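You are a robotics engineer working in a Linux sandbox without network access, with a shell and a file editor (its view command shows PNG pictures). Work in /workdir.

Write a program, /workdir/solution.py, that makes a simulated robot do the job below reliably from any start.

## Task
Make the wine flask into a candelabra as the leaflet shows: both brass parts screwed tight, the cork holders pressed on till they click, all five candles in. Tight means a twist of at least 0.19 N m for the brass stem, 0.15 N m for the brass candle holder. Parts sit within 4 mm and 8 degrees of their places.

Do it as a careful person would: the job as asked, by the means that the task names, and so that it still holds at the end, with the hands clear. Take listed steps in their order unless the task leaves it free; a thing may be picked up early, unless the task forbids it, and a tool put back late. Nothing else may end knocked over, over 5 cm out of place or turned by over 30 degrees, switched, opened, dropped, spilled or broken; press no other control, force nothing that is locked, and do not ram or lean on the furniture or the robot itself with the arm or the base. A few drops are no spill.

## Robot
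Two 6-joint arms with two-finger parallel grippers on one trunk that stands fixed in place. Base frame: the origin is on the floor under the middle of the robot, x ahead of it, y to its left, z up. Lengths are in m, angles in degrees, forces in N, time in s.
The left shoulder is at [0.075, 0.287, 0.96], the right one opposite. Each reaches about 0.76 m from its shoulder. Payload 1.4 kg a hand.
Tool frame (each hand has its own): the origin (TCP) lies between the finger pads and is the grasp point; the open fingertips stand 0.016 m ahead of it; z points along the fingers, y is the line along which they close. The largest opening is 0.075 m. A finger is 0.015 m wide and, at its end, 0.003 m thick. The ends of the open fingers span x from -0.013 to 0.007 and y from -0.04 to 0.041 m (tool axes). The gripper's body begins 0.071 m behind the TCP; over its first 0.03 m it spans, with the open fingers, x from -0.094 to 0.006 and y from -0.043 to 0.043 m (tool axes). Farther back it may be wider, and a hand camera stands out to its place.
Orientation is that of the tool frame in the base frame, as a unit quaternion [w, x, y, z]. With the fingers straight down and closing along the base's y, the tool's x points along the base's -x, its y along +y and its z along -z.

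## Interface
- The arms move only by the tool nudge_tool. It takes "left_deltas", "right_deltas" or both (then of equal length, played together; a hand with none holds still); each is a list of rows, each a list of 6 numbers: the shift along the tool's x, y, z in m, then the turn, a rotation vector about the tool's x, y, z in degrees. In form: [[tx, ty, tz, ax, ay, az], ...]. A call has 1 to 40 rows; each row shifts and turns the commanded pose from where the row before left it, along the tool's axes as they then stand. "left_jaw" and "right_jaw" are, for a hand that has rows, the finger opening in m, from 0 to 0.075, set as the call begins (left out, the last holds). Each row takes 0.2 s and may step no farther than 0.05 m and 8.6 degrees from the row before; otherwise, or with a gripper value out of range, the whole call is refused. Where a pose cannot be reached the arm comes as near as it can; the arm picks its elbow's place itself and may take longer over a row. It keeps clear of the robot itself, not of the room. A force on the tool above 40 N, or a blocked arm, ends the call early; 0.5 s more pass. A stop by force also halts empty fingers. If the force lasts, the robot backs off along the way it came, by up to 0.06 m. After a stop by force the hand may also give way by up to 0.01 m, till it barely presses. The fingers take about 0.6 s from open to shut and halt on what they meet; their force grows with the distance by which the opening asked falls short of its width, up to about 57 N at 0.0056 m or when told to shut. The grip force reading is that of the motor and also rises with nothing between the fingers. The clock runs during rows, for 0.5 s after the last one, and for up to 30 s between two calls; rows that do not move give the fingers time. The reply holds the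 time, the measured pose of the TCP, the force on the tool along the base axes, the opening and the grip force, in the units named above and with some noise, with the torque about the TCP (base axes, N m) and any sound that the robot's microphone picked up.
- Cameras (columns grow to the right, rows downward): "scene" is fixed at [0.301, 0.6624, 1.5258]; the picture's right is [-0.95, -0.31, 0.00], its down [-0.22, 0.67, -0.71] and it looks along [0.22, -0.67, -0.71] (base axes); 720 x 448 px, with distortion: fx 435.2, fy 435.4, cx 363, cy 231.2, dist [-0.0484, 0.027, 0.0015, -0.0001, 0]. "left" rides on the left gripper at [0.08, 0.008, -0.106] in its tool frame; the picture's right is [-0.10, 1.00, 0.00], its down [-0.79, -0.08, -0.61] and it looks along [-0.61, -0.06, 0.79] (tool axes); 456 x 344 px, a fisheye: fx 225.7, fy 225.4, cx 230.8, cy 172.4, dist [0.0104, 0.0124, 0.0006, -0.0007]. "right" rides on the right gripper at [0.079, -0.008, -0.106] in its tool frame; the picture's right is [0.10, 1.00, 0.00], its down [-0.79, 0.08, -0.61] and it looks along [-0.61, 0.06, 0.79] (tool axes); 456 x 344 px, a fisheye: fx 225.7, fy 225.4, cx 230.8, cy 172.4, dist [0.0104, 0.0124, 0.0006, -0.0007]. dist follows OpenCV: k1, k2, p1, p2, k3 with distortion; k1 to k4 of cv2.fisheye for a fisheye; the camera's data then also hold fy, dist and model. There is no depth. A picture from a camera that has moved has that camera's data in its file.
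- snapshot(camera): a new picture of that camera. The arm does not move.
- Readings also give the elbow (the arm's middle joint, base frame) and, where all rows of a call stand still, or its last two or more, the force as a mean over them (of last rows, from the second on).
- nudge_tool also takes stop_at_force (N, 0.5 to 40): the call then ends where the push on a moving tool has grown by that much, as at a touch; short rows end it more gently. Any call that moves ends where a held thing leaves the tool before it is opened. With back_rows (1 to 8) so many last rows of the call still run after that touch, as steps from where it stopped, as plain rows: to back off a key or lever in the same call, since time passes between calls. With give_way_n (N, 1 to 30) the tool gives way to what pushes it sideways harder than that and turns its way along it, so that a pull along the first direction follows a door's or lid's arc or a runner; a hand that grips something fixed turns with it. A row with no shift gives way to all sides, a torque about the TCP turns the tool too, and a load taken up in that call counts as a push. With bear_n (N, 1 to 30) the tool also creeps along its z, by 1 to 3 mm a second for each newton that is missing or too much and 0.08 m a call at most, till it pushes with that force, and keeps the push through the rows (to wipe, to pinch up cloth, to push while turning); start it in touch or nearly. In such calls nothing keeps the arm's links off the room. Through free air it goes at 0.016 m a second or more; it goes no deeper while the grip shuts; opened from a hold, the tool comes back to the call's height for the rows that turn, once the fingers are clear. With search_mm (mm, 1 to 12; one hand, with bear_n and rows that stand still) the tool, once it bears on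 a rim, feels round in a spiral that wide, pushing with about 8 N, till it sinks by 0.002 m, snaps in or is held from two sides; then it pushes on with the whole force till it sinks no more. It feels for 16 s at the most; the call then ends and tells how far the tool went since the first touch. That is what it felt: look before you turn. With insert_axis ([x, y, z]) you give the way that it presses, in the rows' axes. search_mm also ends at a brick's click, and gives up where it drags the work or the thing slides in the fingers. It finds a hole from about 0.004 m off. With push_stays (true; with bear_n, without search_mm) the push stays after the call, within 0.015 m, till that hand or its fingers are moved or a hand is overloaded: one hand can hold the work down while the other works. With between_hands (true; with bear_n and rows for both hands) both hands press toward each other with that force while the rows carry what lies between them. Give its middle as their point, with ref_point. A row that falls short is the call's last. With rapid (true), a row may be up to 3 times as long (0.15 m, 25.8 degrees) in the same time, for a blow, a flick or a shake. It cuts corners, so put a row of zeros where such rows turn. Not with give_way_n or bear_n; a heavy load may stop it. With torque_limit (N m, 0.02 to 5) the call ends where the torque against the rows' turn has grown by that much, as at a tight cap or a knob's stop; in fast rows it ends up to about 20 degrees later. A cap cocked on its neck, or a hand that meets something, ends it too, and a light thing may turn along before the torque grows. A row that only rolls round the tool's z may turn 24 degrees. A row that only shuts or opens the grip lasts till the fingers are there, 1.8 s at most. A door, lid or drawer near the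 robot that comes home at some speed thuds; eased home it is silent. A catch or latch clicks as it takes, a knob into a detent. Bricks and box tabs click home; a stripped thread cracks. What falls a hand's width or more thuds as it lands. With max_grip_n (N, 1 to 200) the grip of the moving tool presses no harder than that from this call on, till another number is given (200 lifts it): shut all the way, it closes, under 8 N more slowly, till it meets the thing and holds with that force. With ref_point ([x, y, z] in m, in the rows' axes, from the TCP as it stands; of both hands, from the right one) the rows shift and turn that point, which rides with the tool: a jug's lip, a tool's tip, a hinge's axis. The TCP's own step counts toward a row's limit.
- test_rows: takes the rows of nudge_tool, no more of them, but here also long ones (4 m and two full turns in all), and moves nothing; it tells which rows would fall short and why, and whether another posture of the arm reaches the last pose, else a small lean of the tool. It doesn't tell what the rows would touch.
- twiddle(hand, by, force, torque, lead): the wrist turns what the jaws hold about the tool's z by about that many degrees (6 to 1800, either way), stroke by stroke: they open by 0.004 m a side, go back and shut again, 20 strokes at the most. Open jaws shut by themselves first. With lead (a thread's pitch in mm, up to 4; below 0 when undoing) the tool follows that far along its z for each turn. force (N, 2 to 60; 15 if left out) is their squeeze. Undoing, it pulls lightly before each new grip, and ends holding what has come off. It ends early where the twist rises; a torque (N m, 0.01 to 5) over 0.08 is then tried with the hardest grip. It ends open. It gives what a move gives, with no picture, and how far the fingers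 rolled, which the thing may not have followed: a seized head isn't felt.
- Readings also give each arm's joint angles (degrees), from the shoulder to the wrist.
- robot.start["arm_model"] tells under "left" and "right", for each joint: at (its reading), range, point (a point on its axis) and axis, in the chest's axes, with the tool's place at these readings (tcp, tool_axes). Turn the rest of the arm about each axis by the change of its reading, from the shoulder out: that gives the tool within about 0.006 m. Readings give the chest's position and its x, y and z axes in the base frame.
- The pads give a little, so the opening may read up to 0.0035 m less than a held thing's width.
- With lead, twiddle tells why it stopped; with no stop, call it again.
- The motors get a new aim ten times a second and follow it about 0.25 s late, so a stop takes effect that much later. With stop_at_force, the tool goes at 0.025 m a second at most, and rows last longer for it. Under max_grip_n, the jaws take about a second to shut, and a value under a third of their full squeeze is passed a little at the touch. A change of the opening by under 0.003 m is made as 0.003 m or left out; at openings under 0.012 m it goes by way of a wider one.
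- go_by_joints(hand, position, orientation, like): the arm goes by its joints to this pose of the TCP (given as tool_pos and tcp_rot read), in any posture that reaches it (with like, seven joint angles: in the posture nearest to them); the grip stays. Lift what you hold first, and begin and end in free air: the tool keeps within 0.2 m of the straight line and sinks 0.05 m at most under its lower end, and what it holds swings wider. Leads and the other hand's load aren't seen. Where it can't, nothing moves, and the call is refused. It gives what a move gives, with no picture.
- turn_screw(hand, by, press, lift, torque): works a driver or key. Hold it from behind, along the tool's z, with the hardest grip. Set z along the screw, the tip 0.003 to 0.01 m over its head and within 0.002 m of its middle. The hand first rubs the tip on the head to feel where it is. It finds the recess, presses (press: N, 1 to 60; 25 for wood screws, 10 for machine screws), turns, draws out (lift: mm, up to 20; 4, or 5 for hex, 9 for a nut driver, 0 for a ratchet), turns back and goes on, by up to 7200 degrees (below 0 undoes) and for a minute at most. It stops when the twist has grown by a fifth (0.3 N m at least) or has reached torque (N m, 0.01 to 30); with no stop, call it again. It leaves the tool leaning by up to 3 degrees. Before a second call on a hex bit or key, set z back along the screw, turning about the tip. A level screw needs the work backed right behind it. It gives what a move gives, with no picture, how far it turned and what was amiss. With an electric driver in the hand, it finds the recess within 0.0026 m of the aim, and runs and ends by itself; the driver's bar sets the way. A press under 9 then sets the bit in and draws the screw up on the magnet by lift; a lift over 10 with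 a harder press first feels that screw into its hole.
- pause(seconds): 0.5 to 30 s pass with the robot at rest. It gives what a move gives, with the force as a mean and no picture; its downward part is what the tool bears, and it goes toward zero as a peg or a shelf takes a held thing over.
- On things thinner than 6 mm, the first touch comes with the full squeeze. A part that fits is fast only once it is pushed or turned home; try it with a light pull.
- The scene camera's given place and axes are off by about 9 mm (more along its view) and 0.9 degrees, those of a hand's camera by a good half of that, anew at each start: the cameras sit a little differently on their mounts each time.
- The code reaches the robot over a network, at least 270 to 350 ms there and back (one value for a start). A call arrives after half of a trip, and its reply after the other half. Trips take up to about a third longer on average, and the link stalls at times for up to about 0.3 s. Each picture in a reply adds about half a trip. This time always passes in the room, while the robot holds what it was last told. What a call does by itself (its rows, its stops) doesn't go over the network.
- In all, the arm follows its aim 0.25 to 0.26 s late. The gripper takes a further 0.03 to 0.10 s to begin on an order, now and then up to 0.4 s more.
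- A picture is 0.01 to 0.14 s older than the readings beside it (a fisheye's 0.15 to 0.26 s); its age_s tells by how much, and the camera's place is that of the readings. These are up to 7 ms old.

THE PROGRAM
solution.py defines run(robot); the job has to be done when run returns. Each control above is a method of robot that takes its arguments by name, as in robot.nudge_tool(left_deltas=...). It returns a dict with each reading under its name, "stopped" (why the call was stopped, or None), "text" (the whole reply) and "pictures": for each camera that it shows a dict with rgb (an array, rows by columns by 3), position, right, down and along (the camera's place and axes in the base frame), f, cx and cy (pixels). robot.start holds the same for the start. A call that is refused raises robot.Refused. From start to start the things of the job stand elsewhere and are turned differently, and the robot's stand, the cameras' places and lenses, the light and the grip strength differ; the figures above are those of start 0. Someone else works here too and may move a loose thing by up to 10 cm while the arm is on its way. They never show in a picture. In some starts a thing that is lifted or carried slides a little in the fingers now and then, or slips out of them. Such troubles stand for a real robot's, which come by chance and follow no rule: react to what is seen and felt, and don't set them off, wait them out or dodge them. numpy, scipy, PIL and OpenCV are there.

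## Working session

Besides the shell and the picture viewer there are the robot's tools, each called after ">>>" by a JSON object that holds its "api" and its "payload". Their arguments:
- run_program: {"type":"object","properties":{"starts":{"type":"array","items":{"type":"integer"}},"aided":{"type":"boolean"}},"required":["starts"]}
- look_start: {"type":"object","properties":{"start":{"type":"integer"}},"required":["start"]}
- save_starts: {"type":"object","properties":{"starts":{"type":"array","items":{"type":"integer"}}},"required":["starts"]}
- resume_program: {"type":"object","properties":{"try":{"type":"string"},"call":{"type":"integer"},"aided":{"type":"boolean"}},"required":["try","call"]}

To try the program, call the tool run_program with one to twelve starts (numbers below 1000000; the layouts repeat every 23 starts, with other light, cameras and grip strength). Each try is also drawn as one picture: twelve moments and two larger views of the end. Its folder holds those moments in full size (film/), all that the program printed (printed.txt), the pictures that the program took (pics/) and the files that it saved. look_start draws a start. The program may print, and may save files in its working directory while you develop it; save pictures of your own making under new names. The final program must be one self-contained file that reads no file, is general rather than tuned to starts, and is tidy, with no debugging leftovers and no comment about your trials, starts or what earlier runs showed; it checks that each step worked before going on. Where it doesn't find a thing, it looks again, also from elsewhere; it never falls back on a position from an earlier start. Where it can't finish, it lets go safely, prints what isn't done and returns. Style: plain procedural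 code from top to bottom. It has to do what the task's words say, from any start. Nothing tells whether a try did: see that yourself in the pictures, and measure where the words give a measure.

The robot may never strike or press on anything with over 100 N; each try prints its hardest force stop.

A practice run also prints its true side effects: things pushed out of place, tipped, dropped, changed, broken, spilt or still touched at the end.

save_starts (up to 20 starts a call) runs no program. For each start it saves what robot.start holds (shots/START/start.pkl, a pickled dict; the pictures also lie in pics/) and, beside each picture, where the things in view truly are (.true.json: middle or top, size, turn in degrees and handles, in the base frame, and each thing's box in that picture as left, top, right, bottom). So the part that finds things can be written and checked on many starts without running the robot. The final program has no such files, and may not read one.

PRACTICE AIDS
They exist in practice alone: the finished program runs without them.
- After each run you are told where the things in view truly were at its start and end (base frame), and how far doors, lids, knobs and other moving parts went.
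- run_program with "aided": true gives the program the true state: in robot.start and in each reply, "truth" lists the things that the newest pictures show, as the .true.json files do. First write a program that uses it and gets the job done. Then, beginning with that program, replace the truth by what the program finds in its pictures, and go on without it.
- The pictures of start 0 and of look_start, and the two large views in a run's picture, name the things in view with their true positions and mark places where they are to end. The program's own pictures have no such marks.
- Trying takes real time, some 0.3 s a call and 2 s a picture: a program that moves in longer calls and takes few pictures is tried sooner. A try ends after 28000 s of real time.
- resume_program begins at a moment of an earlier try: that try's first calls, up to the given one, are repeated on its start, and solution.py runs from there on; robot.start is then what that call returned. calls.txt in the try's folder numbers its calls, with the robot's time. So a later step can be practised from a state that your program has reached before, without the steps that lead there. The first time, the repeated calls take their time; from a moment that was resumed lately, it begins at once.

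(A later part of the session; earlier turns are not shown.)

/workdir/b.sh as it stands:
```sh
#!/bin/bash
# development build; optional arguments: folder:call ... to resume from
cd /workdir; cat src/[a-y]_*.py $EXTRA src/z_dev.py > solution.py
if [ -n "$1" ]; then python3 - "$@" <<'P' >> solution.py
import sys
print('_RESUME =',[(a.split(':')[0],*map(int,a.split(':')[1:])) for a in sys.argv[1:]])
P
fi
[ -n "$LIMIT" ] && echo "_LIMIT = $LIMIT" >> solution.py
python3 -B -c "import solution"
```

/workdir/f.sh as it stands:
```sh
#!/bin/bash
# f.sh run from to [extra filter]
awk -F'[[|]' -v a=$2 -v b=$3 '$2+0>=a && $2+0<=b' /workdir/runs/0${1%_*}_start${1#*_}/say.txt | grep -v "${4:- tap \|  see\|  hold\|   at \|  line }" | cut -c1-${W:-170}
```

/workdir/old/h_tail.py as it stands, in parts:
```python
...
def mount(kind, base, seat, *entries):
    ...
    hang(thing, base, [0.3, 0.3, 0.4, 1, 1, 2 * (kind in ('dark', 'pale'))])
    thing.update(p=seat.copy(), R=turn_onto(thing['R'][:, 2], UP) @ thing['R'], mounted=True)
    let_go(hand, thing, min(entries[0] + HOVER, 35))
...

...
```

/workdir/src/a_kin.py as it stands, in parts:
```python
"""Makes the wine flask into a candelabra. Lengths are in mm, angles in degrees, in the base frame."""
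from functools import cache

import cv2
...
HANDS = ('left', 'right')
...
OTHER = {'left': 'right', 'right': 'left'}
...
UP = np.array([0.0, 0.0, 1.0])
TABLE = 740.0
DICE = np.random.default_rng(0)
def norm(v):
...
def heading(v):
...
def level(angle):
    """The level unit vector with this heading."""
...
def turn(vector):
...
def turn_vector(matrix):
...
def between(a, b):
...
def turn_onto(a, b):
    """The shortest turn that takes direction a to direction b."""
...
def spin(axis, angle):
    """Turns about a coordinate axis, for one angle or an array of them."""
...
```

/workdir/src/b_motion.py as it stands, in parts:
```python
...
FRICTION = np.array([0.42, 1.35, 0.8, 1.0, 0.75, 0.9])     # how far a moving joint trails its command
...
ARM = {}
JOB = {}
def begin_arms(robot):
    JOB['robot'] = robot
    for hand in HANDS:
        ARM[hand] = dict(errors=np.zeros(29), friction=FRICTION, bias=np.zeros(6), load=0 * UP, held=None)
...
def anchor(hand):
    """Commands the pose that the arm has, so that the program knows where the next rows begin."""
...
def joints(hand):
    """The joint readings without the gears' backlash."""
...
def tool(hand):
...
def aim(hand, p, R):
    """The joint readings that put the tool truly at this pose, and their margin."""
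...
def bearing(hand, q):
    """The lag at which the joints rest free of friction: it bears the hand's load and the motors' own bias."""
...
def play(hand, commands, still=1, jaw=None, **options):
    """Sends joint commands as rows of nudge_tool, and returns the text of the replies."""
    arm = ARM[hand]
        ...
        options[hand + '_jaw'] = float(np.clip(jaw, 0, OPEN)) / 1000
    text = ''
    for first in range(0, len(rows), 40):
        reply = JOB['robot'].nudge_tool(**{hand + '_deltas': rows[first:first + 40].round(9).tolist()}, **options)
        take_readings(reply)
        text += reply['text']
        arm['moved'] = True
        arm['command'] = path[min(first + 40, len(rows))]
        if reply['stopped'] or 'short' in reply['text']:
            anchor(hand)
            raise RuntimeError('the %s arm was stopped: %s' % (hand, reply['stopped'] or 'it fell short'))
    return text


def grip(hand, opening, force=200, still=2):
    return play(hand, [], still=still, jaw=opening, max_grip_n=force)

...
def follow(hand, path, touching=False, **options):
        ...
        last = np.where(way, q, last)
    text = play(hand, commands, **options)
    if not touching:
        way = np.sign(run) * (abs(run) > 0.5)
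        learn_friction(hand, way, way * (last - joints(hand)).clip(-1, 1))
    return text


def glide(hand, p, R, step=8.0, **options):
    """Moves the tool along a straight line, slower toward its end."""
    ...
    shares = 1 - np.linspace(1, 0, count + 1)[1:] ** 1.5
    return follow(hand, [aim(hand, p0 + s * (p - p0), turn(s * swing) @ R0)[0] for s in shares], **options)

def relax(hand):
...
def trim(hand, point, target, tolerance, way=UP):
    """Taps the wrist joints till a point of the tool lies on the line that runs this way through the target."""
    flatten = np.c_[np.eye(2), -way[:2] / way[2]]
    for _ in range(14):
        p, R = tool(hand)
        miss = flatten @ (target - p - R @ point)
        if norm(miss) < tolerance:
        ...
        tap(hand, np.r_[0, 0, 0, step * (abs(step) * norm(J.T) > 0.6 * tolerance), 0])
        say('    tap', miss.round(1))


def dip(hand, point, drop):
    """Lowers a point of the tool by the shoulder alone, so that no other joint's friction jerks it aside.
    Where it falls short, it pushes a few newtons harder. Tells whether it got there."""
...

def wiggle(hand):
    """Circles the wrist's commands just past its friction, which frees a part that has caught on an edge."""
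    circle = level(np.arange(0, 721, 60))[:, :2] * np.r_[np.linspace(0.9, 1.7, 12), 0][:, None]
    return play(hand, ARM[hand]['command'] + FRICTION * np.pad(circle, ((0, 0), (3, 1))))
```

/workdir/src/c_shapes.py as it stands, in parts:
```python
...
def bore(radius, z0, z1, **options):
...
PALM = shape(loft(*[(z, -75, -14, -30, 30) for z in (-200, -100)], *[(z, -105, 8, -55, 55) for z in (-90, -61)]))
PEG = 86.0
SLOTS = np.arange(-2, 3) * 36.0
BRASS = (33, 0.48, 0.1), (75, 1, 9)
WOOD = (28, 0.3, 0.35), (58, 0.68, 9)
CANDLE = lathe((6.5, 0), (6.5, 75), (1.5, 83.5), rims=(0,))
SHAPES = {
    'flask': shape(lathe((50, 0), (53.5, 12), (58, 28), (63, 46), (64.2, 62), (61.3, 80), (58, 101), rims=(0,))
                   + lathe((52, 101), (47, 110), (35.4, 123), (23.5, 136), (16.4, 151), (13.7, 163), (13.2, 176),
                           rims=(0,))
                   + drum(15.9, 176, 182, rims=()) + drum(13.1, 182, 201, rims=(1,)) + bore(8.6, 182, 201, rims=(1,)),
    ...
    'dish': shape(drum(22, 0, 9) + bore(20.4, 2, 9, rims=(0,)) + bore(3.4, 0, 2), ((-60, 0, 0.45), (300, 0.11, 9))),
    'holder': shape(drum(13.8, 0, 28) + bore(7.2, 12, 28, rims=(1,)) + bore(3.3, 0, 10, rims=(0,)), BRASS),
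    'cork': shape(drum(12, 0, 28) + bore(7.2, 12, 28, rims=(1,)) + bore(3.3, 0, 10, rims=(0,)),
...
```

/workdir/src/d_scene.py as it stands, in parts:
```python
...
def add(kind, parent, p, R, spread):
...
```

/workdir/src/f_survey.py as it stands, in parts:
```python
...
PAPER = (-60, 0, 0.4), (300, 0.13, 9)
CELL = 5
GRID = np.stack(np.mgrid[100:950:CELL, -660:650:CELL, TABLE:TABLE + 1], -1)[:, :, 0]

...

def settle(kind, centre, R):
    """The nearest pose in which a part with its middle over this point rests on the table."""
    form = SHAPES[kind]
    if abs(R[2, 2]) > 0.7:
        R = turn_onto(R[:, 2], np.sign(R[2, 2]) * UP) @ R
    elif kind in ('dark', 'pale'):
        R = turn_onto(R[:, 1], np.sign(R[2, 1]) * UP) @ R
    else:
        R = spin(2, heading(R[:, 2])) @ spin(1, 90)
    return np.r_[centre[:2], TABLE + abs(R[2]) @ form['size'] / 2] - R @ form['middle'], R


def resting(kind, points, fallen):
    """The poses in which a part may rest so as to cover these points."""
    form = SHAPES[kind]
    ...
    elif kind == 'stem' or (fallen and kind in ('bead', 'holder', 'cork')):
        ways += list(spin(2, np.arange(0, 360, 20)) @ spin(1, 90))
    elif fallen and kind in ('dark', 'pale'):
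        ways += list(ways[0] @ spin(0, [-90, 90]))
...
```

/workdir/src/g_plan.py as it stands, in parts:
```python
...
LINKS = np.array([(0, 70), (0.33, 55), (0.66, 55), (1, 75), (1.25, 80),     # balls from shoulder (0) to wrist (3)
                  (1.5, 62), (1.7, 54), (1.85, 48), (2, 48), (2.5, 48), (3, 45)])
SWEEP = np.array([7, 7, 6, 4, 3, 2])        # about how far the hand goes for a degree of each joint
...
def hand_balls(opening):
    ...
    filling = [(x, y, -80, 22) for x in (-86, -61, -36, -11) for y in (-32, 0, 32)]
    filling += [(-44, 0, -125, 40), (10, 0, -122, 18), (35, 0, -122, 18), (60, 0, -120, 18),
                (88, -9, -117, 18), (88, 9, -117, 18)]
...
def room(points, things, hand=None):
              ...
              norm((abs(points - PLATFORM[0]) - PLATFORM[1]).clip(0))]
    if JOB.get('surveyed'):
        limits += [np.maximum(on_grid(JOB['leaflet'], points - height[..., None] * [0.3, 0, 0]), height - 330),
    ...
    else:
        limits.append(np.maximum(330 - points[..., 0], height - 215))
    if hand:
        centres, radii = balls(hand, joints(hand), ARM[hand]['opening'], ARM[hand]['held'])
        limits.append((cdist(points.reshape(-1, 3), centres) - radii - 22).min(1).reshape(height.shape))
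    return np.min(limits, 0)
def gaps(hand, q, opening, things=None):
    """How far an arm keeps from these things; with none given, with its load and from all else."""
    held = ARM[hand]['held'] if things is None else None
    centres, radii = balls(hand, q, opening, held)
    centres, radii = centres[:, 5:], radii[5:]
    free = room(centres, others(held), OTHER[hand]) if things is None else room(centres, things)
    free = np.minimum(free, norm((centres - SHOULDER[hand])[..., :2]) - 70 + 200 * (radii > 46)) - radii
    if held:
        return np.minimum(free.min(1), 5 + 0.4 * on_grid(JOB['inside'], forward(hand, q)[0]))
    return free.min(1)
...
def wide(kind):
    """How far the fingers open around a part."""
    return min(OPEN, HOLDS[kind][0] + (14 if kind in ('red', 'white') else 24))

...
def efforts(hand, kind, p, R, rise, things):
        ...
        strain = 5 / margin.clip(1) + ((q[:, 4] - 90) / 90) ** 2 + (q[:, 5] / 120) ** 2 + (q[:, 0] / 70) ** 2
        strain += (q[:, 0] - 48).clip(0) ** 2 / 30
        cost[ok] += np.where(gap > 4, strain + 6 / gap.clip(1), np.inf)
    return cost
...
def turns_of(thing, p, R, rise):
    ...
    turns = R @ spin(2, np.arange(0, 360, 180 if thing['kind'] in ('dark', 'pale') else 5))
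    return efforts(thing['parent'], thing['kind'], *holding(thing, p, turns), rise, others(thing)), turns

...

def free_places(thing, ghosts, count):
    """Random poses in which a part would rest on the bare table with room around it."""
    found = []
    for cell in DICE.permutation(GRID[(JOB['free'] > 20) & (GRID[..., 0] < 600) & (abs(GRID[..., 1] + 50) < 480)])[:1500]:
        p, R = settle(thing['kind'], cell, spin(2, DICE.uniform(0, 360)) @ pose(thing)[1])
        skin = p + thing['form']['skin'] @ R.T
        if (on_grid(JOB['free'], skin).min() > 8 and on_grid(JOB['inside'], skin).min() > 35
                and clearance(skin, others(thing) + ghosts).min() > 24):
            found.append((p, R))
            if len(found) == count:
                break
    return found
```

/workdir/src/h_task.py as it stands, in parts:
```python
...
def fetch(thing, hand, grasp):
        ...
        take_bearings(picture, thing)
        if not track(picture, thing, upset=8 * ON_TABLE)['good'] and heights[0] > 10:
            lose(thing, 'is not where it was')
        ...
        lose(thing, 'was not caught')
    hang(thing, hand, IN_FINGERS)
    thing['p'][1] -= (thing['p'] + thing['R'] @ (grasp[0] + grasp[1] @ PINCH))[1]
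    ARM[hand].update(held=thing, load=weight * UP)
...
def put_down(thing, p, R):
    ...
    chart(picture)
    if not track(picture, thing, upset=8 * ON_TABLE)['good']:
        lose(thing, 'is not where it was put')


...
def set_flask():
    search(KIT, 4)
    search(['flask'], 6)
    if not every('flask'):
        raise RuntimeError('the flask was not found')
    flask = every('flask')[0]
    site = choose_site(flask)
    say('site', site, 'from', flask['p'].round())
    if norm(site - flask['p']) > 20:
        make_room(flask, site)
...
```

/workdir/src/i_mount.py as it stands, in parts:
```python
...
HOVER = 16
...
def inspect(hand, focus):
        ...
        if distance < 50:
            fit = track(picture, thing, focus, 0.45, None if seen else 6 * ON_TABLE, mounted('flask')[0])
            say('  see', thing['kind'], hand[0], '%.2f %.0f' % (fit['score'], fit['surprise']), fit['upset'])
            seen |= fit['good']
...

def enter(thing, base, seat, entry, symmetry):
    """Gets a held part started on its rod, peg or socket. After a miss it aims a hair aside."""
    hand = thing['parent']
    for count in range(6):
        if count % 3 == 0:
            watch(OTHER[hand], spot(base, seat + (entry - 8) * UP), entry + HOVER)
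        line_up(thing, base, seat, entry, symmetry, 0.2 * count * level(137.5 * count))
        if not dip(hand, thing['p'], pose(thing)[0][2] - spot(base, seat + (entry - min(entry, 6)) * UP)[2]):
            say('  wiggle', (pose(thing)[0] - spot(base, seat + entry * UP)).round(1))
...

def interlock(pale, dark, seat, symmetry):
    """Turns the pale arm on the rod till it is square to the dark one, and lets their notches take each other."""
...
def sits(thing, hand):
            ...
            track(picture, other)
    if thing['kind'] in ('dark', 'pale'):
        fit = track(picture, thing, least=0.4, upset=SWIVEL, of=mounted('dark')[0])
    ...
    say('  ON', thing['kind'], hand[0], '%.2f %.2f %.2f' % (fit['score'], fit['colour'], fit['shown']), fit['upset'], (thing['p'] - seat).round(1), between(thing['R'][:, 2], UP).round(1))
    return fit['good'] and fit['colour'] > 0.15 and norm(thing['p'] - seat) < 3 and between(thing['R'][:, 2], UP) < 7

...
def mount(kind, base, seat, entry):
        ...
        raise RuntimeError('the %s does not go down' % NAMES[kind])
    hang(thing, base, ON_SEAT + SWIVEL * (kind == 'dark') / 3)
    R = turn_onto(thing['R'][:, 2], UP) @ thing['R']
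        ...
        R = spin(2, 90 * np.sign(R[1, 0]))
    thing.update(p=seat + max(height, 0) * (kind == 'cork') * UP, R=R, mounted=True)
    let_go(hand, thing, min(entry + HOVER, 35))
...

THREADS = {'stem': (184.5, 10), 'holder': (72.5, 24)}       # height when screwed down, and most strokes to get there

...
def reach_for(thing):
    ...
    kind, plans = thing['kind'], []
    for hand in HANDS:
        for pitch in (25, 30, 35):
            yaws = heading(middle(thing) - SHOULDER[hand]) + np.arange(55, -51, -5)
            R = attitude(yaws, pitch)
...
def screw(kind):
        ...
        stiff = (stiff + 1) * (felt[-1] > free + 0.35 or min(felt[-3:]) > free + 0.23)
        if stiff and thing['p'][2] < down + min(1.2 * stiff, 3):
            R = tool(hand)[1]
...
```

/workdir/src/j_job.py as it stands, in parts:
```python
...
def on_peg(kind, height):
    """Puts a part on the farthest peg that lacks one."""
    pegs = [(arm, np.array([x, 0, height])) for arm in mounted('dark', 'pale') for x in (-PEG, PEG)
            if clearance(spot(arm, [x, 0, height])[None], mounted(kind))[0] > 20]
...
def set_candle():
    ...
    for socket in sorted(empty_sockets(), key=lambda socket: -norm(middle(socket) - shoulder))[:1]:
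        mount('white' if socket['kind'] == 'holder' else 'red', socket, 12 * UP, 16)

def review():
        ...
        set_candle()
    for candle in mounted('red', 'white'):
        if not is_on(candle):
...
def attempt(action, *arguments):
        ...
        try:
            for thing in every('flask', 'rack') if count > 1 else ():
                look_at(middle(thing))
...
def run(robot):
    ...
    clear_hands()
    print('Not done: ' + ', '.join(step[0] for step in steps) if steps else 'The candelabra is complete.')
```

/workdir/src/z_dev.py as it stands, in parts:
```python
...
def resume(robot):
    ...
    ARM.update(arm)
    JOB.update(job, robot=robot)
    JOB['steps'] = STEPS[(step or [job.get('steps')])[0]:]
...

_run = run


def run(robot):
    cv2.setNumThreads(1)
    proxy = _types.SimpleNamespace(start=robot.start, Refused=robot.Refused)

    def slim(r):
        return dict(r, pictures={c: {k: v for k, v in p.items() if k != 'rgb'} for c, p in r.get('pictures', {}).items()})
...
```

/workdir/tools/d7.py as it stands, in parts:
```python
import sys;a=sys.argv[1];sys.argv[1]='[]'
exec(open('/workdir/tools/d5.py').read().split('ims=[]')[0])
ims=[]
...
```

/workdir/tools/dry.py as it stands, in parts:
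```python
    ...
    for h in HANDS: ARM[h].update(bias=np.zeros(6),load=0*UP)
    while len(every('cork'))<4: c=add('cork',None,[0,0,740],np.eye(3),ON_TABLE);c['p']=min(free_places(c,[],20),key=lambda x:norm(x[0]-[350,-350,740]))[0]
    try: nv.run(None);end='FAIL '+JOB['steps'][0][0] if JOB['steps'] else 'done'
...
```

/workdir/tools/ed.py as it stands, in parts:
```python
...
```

```bash
cd /workdir && cat > /tmp/e.py <<'E'
import sys;sys.path.insert(0,'/workdir/tools')
from ed import *
sub('a',"from functools import cache\n","import re\nfrom functools import cache\n")
sub('b','''    """Sends joint commands as rows of nudge_tool, and returns the text of the replies."""''','''    """Sends joint commands as rows of nudge_tool, and counts the clicks that are heard."""''')
sub('b',"    text = ''\n","")
sub('b','''        text += reply['text']
        arm['moved'] = True
        arm['command'] = path[min(first + 40, len(rows))]
        if reply['stopped'] or 'short' in reply['text']:
            anchor(hand)
            raise RuntimeError('the %s arm was stopped: %s' % (hand, reply['stopped'] or 'it fell short'))
    return text
''','''        arm.update(moved=True, command=path[min(first + 40, len(rows))])
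        JOB['clicks'] += bool(re.search('heard.*(snap|click)', reply['text']))
        short = max(map(float, re.findall(r'short by ([\\d.]+) m', reply['text'])), default=0)
        if reply['stopped'] or 'short' in reply['text']:
            anchor(hand)
        if reply['stopped'] or short > 0.012 or 'leant' in reply['text']:
            raise RuntimeError('the %s arm was stopped: %s' % (hand, reply['stopped'] or 'something is in its way'))
''')
sub('b',"    JOB['robot'] = robot\n","    JOB.update(robot=robot, clicks=0)\n")
sub('b',"    return play(hand, [], still=still","    play(hand, [], still=still")
sub('b',"    text = play(hand, commands, **options)","    play(hand, commands, **options)")
sub('b',".clip(-1, 1))\n    return text\n",".clip(-1, 1))\n")
sub('b',"    return follow(hand, [aim(","    follow(hand, [aim(")
sub('b','''    flatten = np.c_[np.eye(2), -way[:2] / way[2]]
    for _ in range(14):
''','''    flatten = np.c_[np.eye(2), -way[:2] / way[2]]
    unhindered = {key: ARM[hand][key] for key in ('bias', 'friction')}
    for _ in range(14 if tolerance < 1 else 6):
''')
sub('b',"""        say('    tap', miss.round(1))
""","""        say('    tap', miss.round(1))
    if norm(miss) > 1:
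        ARM[hand].update(unhindered)
        relax(hand)
""")
fun('b','wiggle','''
def wiggle(hand):
    """Circles the wrist's commands just past its friction, which frees a part that has caught on an edge."""
    rest = ARM[hand]['command'].copy()
    rest[3:5] = (ARM[hand]['read'] + bearing(hand, joints(hand)))[3:5]
    circle = level(np.arange(0, 721, 60))[:, :2] * np.r_[np.linspace(1, 2, 12), 0][:, None]
    play(hand, rest + FRICTION * np.pad(circle, ((0, 0), (3, 1))))
''')
sub('c',"bore(7.2, 12, 28","bore(7.2, 16, 28",0)
fun('f','settle','''
def settle(kind, centre, R):
    """The nearest pose in which a part with its middle over this point rests on the table."""
    form = SHAPES[kind]
    if abs(R[2, 2]) > 0.7:
        R = turn_onto(R[:, 2], np.sign(R[2, 2]) * UP) @ R
    elif kind in WOODEN:
        R = turn_onto(R[:, 1], np.sign(R[2, 1]) * UP) @ R
    else:
        R = spin(2, heading(R[:, 2])) @ (ON_ITS_ROD if kind == 'stem' and R[2, 2] < -0.12 else spin(1, 90))
    centres, halves, radii = np.split(form['bounds'], [3, 6], 1)
    lowest = (centres @ R[2] - halves @ abs(R[2]) - radii[:, 0] * norm(R[2, :2])).min()
    return np.r_[(centre - R @ form['middle'])[:2], TABLE - lowest], R
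''')
sub('f',"""        ways += list(spin(2, np.arange(0, 360, 20)) @ spin(1, 90))
""","""        for lying in [spin(1, 90)] + [ON_ITS_ROD] * (kind == 'stem'):
            ways += list(spin(2, np.arange(0, 360, 20)) @ lying)
""")
sub('f',"CELL = 5\n","ON_ITS_ROD = spin(1, 104)                   # the stem when it lies on its cap's edge and the end of its rod\nCELL = 5\n")
sub('c',"PEG = 86.0\n","PEG = 86.0\nWOODEN = ('dark', 'pale')\nCANDLES = ('red', 'white')\n")
import glob
for f in glob.glob('/workdir/src/[d-j]_*'):
    s=open(f).read().replace("in ('dark', 'pale')","in WOODEN").replace("in ('red', 'white')","in CANDLES").replace("mounted('dark', 'pale')","mounted(*WOODEN)").replace("mounted('red', 'white')","mounted(*CANDLES)");open(f,'w').write(s)
sub('g',"(2, 48), (2.5, 48), (3, 45)]","(2, 48), (2.5, 52), (3, 56)]")
sub('g',"""    filling += [(-44, 0, -125, 40)""","""    filling += [(x, side * (opening / 2 + 17), z, 14) for x, z in ((-90, -66), (-90, -80), (-68, -66), (0, -66))
                for side in (-1, 1)]
    filling += [(-44, 0, -125, 40)""")
sub('g',"    if JOB.get('surveyed'):","    if JOB.get('surveyed') and every('flask'):")
sub('g',"        limits.append(np.maximum(330 - points[..., 0], height - 215))","        limits.append(np.maximum(230 - points[..., 0], height - 215))")
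sub('g',"- radii - 22)","- radii - 26)")
sub('g',"5 + 0.4 * on_grid(JOB['inside']","8 + 0.4 * on_grid(JOB['inside']")
sub('g',"        strain += (q[:, 0] - 48).clip(0) ** 2 / 30\n","        strain += (q[:, 0] - 48).clip(0) ** 2 / 30 + (50 - q[:, 2]).clip(0) ** 2 / 80\n")
fun('g','free_places','''
def free_places(thing, ghosts, count):
    """Random poses in which a part would rest on the bare table with room around it:
    upright or as it lay before, and on its side if it lay upside down."""
    before = thing['lay'] if thing['parent'] in HANDS else pose(thing)[1]
    ways = [np.eye(3), ON_ITS_ROD if thing['kind'] == 'stem' else before] + [spin(0, 90)] * (before[2, 2] < -0.7).item()
    found = []
    for cell in DICE.permutation(GRID[(JOB['free'] > 20) & (GRID[..., 0] < 600) & (abs(GRID[..., 1] + 50) < 480)])[:1500]:
        p, R = settle(thing['kind'], cell, spin(2, DICE.uniform(0, 360)) @ ways[len(found) % len(ways)])
        skin = p + thing['form']['skin'] @ R.T
        if (on_grid(JOB['free'], skin).min() > 8 and on_grid(JOB['inside'], skin).min() > 35
                and clearance(skin, others(thing) + ghosts).min() > 24):
            found.append((p, R))
            if len(found) == count:
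                break
    return found
''')
sub('g',"*holding(thing, p, turns), rise","*holding(thing, p + 3 * UP, turns), rise")
sub('h','''    for hand in HANDS:
        p, R = tool(hand)
        if p[2] < 990:''','''    JOB['surveyed'] = False
    for hand in HANDS:
        p, R = tool(hand)
        if p[2] < 990:''')
fun('h','lose','''
def mislay(thing):
    """Gives up what was known of a thing, so that it is searched for anew, first of all nearby."""
    JOB['unseen'] = 0.03 + np.exp(-(norm((GRID - middle(thing))[..., :2]) / 150) ** 2)
    forget(thing)


def lose(thing, why):
    """Breaks off a step for a thing that is missing. A candle gets a second chance, as its rack may have moved."""
    thing['belief'] -= 1
    if thing['parent'] not in every('rack') or thing['belief'] < -2:
        mislay(thing)
    raise RuntimeError('the %s %s' % (NAMES[thing['kind']], why))
''')
sub('h',"        if not track(picture, thing, upset=8 * ON_TABLE)['good'] and heights[0] > 10:","        if not track(picture, thing, least=0.42, upset=8 * ON_TABLE)['good'] and heights[0] > 10:")
sub('h',"    hang(thing, hand, IN_FINGERS)\n","    thing['lay'] = pose(thing)[1]\n    hang(thing, hand, IN_FINGERS)\n")
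sub('h',"""    if not track(picture, thing, upset=8 * ON_TABLE)['good']:
        lose(thing, 'is not where it was put')
""","""    if not track(picture, thing, least=0.42, upset=8 * ON_TABLE)['good']:
        JOB['fallen'].add(thing['kind'])
        lose(thing, 'is not where it was put')
""")
sub('h',"""    search(KIT, 4)
    search(['flask'], 6)
    if not every('flask'):
        raise RuntimeError('the flask was not found')
""","""    if not every('flask'):
        survey()
    if not every('flask'):
        raise RuntimeError('the flask was not found')
    search(KIT, 4)
""")
sub('i',"""            fit = track(picture, thing, focus, 0.45, None if seen else 6 * ON_TABLE, mounted('flask')[0])
""","""            whole = thing['kind'] in WOODEN and norm((focus - middle(thing))[:2]) < 20
            fit = track(picture, thing, None if whole else focus, 0.45, None if seen else 6 * ON_TABLE, mounted('flask')[0])
""")
fun('i','watch','''
def watch(hand, target, sink, sideways):
    """Takes a hand to where its camera sees the other hand's work, from the side or more from the front."""
    closing = tool(OTHER[hand])[1][:, 1]
    cost, _, p, R = viewpoint(hand, target, (5, 25), np.cross(closing, UP) if sideways else 1.3 * closing, sink)
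    say('  watch', cost, norm(p + R @ ARM[hand]['camera']['p'] - target).round(), between(target - p - R @ ARM[hand]['camera']['p'], closing).round())
    if cost < np.inf:
        travel(hand, p, R)
''')
sub('i',"""    for count in range(6):
        if count % 3 == 0:
            watch(OTHER[hand], spot(base, seat + (entry - 8) * UP), entry + HOVER)
        line_up(thing, base, seat, entry, symmetry, 0.2 * count * level(137.5 * count))
""","""    for count in range(-(thing['kind'] == 'pale'), 6):
        watch(OTHER[hand], spot(base, seat + (entry - 8) * UP), entry + HOVER, count % 2 == 0)
        line_up(thing, base, seat, entry, symmetry, 0.2 * max(count - 1, 0) * level(137.5 * count))
        if count < 0:
            continue
""")
sub('i',"After a miss it aims a hair aside.\"\"\"","After a miss it looks from another side,\n    as it does at once for the pale arm, which hides the rod from the hand that holds it.\"\"\"")
fun('i','interlock','''
def square(pale, dark, seat, symmetry):
    """Turns the pale arm on the rod, just over the dark one, till their notches face each other."""
    lower(pale, dark, seat, 19)
    for _ in range(4):
        offset(pale, dark, seat, 14)
        p, R = seat_pose('pale', dark, seat, 19)
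        skew = turn_vector(pose(pale)[1] @ (R @ symmetry).T)
        say('  skew', skew, (pose(pale)[0] - p).round(1))
        if norm(skew / [2, 2, 0.8]) < 1:
            return
        glide(pale['parent'], *holding(pale, p, R @ symmetry), step=3, touching=True)


def rock(thing, p, R, angle):
    """Rocks a held part round and round about this pose, which levers it off an edge."""
    hand, phase = thing['parent'], np.linspace(0, 720, 25)
    leans = angle * np.sin(np.radians(phase / 4))[:, None] * (level(phase) + 0.3 * level(1.5 * phase)[:, :1] * UP)
    follow(hand, [aim(hand, *holding(thing, p, turn(lean) @ R))[0] for lean in leans], touching=True)


def slide_down(thing, base, seat, symmetry):
    """Takes a part that is started on its rod, peg or socket down to its seat."""
    for count in range(12):
        if count % 4 == 0 and thing['kind'] == 'pale':
            square(thing, base, seat, symmetry)
        lower(thing, base, seat, 0)
        height = offset(thing, base, seat)[2]
        say('  down', (pose(thing)[0] - spot(base, seat)).round(1), turn_vector(pose(thing)[1] @ (seat_pose(thing['kind'], base, seat)[1] @ symmetry).T).round(1))
        if height < 3:
            return
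        if count % 4 < 3:
            p, R = seat_pose(thing['kind'], base, seat, height - 5)
            rock(thing, p, R @ symmetry, 3 + 1.5 * (count % 4))
    raise RuntimeError('the %s does not go down' % NAMES[thing['kind']])
''')
fun('i','press','''
def press(hand):
    """Bears down on what a hand holds, harder and harder till it clicks, and steers against any drift.
    The push leans a little toward the flask's foot, so that the flask doesn't tip."""
    p, R = tool(hand)
    lean, steer = LEAN * level(heading(mounted('flask')[0]['p'] - p)), 0 * UP
    for push in np.arange(3, 31, 1.5):
        moved = tool(hand)[0] - p
        if JOB['clicks'] or norm(moved / [10, 10, 22]) > 1:
            break
        steer = steer - 0.12 * moved * [1, 1, 0]
        ARM[hand]['load'] = steer + push * (lean - UP)
        q = aim(hand, p + moved * UP, R)[0]
        play(hand, [q + bearing(hand, q) + FRICTION * [0, 1, 0, 0, 0, 0]], still=2)
    say('  PRESS', push, JOB['clicks'], (tool(hand)[0] - p).round(1))
    ARM[hand]['load'] = 0 * UP
    relax(hand)


def click_on(cork, base, seat, symmetry):
    """Presses a cork holder that is started on its peg till it clicks."""
    hand = cork['parent']
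    for _ in range(3):
        press(hand)
        if JOB['clicks']:
            return
        off = offset(cork, base, seat)
        say('  no click', off.round(1))
        if norm(off[:2]) > 4:
            break
        p, R = seat_pose('cork', base, seat, off[2] - 3)
        rock(cork, p, R @ symmetry, 3)
    if norm(off) > 3:
        raise RuntimeError('the cork holder does not click on')
''')
s=open('/workdir/src/i_mount.py').read()
a=s.index("    enter(thing, base, seat, entry, symmetry)\n    if kind == 'pale'");b=s.index("    hang(thing, base, ON_SEAT")
s=s[:a]+"""    JOB['clicks'] = 0
    enter(thing, base, seat, entry, symmetry)
    if kind == 'cork':
        click_on(thing, base, seat, symmetry)
    else:
        slide_down(thing, base, seat, symmetry)
"""+s[b:]
open('/workdir/src/i_mount.py','w').write(s)
sub('i',"p=seat + max(height, 0) * (kind == 'cork') * UP,","p=seat.copy(),")
sub('i',"between(thing['R'][:, 2], UP) < 7","between(thing['R'][:, 2], UP) < 9")
sub('i',"'holder': (72.5, 24)","'holder': (73.6, 24)")
sub('i',"min(1.2 * stiff, 3)","min(1.2 * stiff, 2.5)")
sub('j',"socket, 12 * UP, 16)","socket, 16 * UP, 12)")
sub('j',"""    held = ARM[hand]['held']
    ARM[hand]['load'] = (HOLDS[held['kind']][3] if held else 0) * UP
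""","""    held = ARM[hand]['held']
    if held and ARM[hand]['opening'] < 2:
        JOB['fallen'].add(held['kind'])
        mislay(held)
        held = None
    ARM[hand].update(held=held, load=(HOLDS[held['kind']][3] if held else 0) * UP)
""")
sub('j',"if count > 1 else ()","if count else ()")
sub('j',"', '.join(step[0] for step in steps)","', '.join(dict.fromkeys(step[0] for step in steps))")
sub('z',"    JOB.update(job, robot=robot)","    JOB.update(job, robot=robot, clicks=0)")
sub('z',"_run = run\n","_run = run\n_print = print\n\n\ndef print(*a):\n    if not a[0].startswith(('Trouble', 'While')):\n        _print(' '.join(map(str, a))[:130 if a[0] == 'EXC' else 50])\n")
E
./py /tmp/e.py && ./b.sh && cat tools/dry.py | head -70
```

```text
# planning-only dry run on surveyed scenes: perfect arms, no pictures
from nv import *
import nv,os,traceback
VERB=len(sys.argv)>2
def scene(s):
    f='/workdir/v/scene%d.pkl'%s
    if not os.path.exists(f):
        replay(sv(s));pickle.dump((ARM,JOB,THINGS),open(f,'wb'))
    a,j,t=pickle.load(open(f,'rb'));ARM.update(a);JOB.clear();JOB.update(j);THINGS[:]=t
ROWS=[0]
def play(hand,commands,still=1,jaw=None,pace=1.,**o):
    arm=ARM[hand];ROWS[0]+=len(commands)+still+5
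    if jaw is not None:
        arm['opening']=jaw
        if jaw==0:
            t=min([t for t in THINGS if t['kind']!='rack' and not (t['kind']=='flask' and t['mounted'])],key=lambda t:clearance(spot(hand,PINCH)[None],[t])[0]);arm['opening']=HOLDS[t['kind']][0]-1.
    return 'click'
def follow(hand,path,**o):
    ARM[hand]['joints']=ARM[hand]['read']=np.array(path[-1]);ARM[hand]['command']=np.array(path[-1]);ROWS[0]+=len(path)+6;return ''
def tap(hand,step): follow(hand,[joints(hand)+step])
OUT=[]
def say(*a):
    OUT.append(' '.join(('%.2f'%x if isinstance(x,float) else str(x)) for x in a))
    if VERB and not a[0].startswith('  ') or VERB and 'watch' in a[0]: print('%.0f'%(time.time()-t0),OUT[-1])
real={k:getattr(nv,k) for k in('track','study','chart','take_bearings','route')}
def route(*a):
    t=time.time();r=real['route'](*a)
    if r is None or time.time()-t>2.5: pickle.dump((ARM,{k:v for k,v in JOB.items() if k not in('robot','steps')},THINGS,a),open('/workdir/v/route_%d_%d.pkl'%(s,len(OUT)),'wb'))
    if time.time()-t>2: say('slow route',time.time()-t,r is not None)
    return r
for s in eval(sys.argv[1]):
    vars(nv).update(real);scene(s);t0=time.time();OUT.clear();ROWS[0]=0
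    vars(nv).update(route=route,play=play,follow=follow,tap=tap,say=say,photograph=lambda h:dict(hand=h),track=lambda *a,**k:dict(good=True,score=1,surprise=0,upset=np.zeros(6),shown=1,colour=1),
        study=lambda p:0,chart=lambda p:0,take_bearings=lambda *a,**k:[],resume=lambda r:True,print=lambda *a:0)
    for h in HANDS: follow(h,[aim(h,np.array([250,-400*SIDE[h],1030]),attitude(0,20))[0]])
    JOB['surveyed']=True;nv.twist=lambda h:1.;JOB['robot']=types.SimpleNamespace(Refused=KeyError)
    angle=DICE.uniform(0,180)
    def cross(): d=mounted('dark')[0];d['R']=spin(2,angle)@d['R']
    def scr(k): mounted(k)[0]['p'][2]=THREADS[k][0];screw(k)
    JOB['steps']=[(a,cross if f is find_cross else scr if f is screw else f,*r) for a,f,*r in STEPS[1:]]
    for h in HANDS: ARM[h].update(bias=np.zeros(6),load=0*UP)
    while len(every('cork'))<4: c=add('cork',None,[0,0,740],np.eye(3),ON_TABLE);c['p']=min(free_places(c,[],20),key=lambda x:norm(x[0]-[350,-350,740]))[0]
    try: nv.run(None);end='FAIL '+JOB['steps'][0][0] if JOB['steps'] else 'done'
    except RuntimeError as e: end='FAIL '+str(e)
    print(s,end,'cpu %.0f robot %.0f'%(time.time()-t0,ROWS[0]*.2),[o[5:] for o in OUT if o.startswith('site')][:1],'shifts',*[o.split()[1] for o in OUT if o.startswith('shift')],set(o for o in OUT if o.startswith('TROUBLE')),'angle %.0f'%(angle%90),'max bring %.0f'%max(float(o.split()[2]) for o in OUT if o.startswith('bring'))if any(o.startswith('bring') for o in OUT) else 0,'watch',sorted(round(float(o.split()[1]),0) for o in OUT if o.startswith('  watch'))[-3:],'slow',sum(o.startswith('slow') for o in OUT),flush=True)
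```

```bash
cd /workdir && sed -i "s/    return 'click'/    JOB['clicks']=1/" tools/dry.py && (timeout 560 ./py tools/dry.py "[0,22,13,14]" | cut -c1-260 & timeout 560 ./py tools/dry.py "[3,5,6,15]" | cut -c1-260; wait); cat > exp/p1.py <<'E'


def find_cross():
    raise ValueError('end')
STEPS[8] = ('stop', find_cross)
E
EXTRA=exp/p1.py ./b.sh 037_start1:310 037_start16:333
```

```text
0 done cpu 76 robot 1332 ['[400.   0. 740.] from [ 575. -153.  740.]'] shifts holder bead dish pan dish dark cork set() angle 25 max bring 7 watch [6.0, 8.0, 9.0] slow 0
22 done cpu 90 robot 1392 ['[400. -10. 740.] from [ 409. -100.  740.]'] shifts bead pale dish dish stem holder dish set() angle 35 max bring 8 watch [6.0, 8.0, 9.0] slow 2
13 done cpu 72 robot 1192 ['[400. -10. 740.] from [459. -61. 740.]'] shifts stem dark set() angle 69 max bring 9 watch [6.0, 8.0, 9.0] slow 1
14 done cpu 70 robot 1258 ['[400. -10. 740.] from [ 510. -108.  740.]'] shifts pale dish stem dark set() angle 82 max bring 8 watch [6.0, 8.0, 9.0] slow 0
3 done cpu 81 robot 1259 ['[400. -20. 740.] from [455. -55. 740.]'] shifts cork holder dish dish set() angle 25 max bring 8 watch [6.0, 8.0, 9.0] slow 1
5 done cpu 88 robot 1361 ['[400. -20. 740.] from [ 416. -155.  740.]'] shifts dish dish bead pale dish stem dish set() angle 3 max bring 7 watch [6.0, 8.0, 9.0] slow 0
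6 done cpu 71 robot 1297 ['[400. -10. 740.] from [ 511. -102.  740.]'] shifts dish dish stem pan dark set() angle 68 max bring 7 watch [6.0, 8.0, 8.0] slow 0
15 done cpu 94 robot 1404 ['[400. -20. 740.] from [ 455. -159.  740.]'] shifts bead cork dish cork cork stem {'TROUBLE no clear way for the right arm'} angle 61 max bring 10 watch [6.0, 8.0, 9.0] slow 3
```

>>> {"api": "resume_program", "payload": {"try": "037_start1", "call": 310, "aided": true}}

```text
start 1: the program ran to its end; ended at 810 s after 68 calls; force stops 0; side effects: none; picture: runs/038_start1/film.png
truly, at the start (base frame, m): copper drip pan middle [0.545, -0.048, 0.745], turned 90.0 degrees; wooden bead middle [0.461, 0.108, 0.752], turned 103.0 degrees; dark arm middle [0.305, 0.485, 0.753], turned 175.0 degrees; pale arm middle [0.382, 0.259, 0.753], turned 81.0 degrees; tin drip dish middle [0.283, 0.382, 0.744], turned -84.0 degrees; red candle middle [0.541, -0.267, 0.787], turned -78.0 degrees; tin drip dish middle [0.291, 0.193, 0.744], turned 93.0 degrees; red candle middle [0.548, -0.302, 0.787], turned -78.0 degrees; tin drip dish middle [0.225, 0.193, 0.744], turned -1.0 degrees; red candle middle [0.556, -0.337, 0.787], turned -78.0 degrees; tin drip dish middle [0.478, 0.183, 0.744], turned 167.0 degrees; red candle middle [0.563, -0.372, 0.787], turned -78.0 degrees; tin drip dish middle [0.232, 0.108, 0.744], turned -26.0 degrees; white candle middle [0.571, -0.408, 0.787], turned -78.0 degrees; brass stem middle [0.3, 0.065, 0.758], turned 109.0 degrees; brass candle holder middle [0.395, -0.477, 0.754], turned 169.0 degrees
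truly, at the end (base frame, m): copper drip pan middle [0.414, 0.001, 0.951], turned 87.0 degrees; wooden bead middle [0.568, 0.228, 0.752], turned 129.0 degrees; dark arm middle [0.414, 0.0, 0.969], turned 90.0 degrees; pale arm middle [0.414, 0.0, 0.969], turned 0.0 degrees; tin drip dish middle [0.283, 0.382, 0.744], turned -84.0 degrees; red candle middle [0.541, -0.267, 0.787], turned -78.0 degrees; tin drip dish middle [0.291, 0.193, 0.744], turned 93.0 degrees; red candle middle [0.548, -0.302, 0.787], turned -78.0 degrees; tin drip dish middle [0.225, 0.193, 0.744], turned -1.0 degrees; red candle middle [0.556, -0.337, 0.787], turned -78.0 degrees; tin drip dish middle [0.478, 0.183, 0.744], turned 167.0 degrees; red candle middle [0.563, -0.372, 0.787], turned -78.0 degrees; tin drip dish middle [0.321, 0.316, 0.744], turned -28.0 degrees; white candle middle [0.571, -0.408, 0.787], turned -78.0 degrees; brass stem middle [0.413, 0.001, 0.965], turned -121.0 degrees; brass candle holder middle [0.395, -0.477, 0.754], turned 169.0 degrees
EXC ents)
    ~~~~~~^^^^^^^^^^^^
  File "solution.py", line 2021, in find_cross
    raise ValueError('end')
ValueError: end

calls 378 steps left 19
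```

```bash
cd /workdir && ./f.sh 38_1 320 380 " tap \|  see\|  hold\|   at " | cut -c1-100
```

```text
[320|3]   got 16.80 [-0.2 -0.9  0.9]
[323|4]   watch 8.52 277.00 45.00
[326|6]   line [-1.22  0.5  13.09] miss 0.69 askew 1.0
[341|8]   line [-0.38 -0.03 -2.02] miss 0.52 askew 2.9
[347|10]   line [-0.54  0.24  4.83] miss 0.22 askew 0.7
[347|10]   watch 4.83 259.00 6.00
[350|12]   line [-0.54  0.58  4.36] miss 0.31 askew 0.7
[355|14]   DIP pale 0 [-0.3  0.2 -6.9] [ 0.2  1.4 -0.5 -0.3  0.8  0.1]
[358|16]   skew [ 1.69  1.77 -0.28] [-0.4  0.1  0.8]
[361|18]   skew [ 0.71 -0.09 -0.01] [-0.1  1.4  0.3]
[368|20]   down [0.1 1.1 6.8] [ 0.5 -1.5 -0.1]
[373|22]   down [-0.3 -0.3  0.8] [-0.1  0.  -0.3]
[377|23]   ON pale l 0.78 0.82 0.96 False [-0.1  0.2 -0.5] 0.50
[378|24]   ON pale r 0.70 1.00 0.80 False [0.  0.  0.2] 0.40
[378|24] STEP stop
[378|24] Traceback (most recent call last):
[378|24] real 140.44 cpu 9.16 robot None
```

```bash
cd /workdir && LIMIT=8000 ./b.sh && df -h /workdir | tail -1
```

```text
/dev/vda        252G  4.6G   77G   6% /
```

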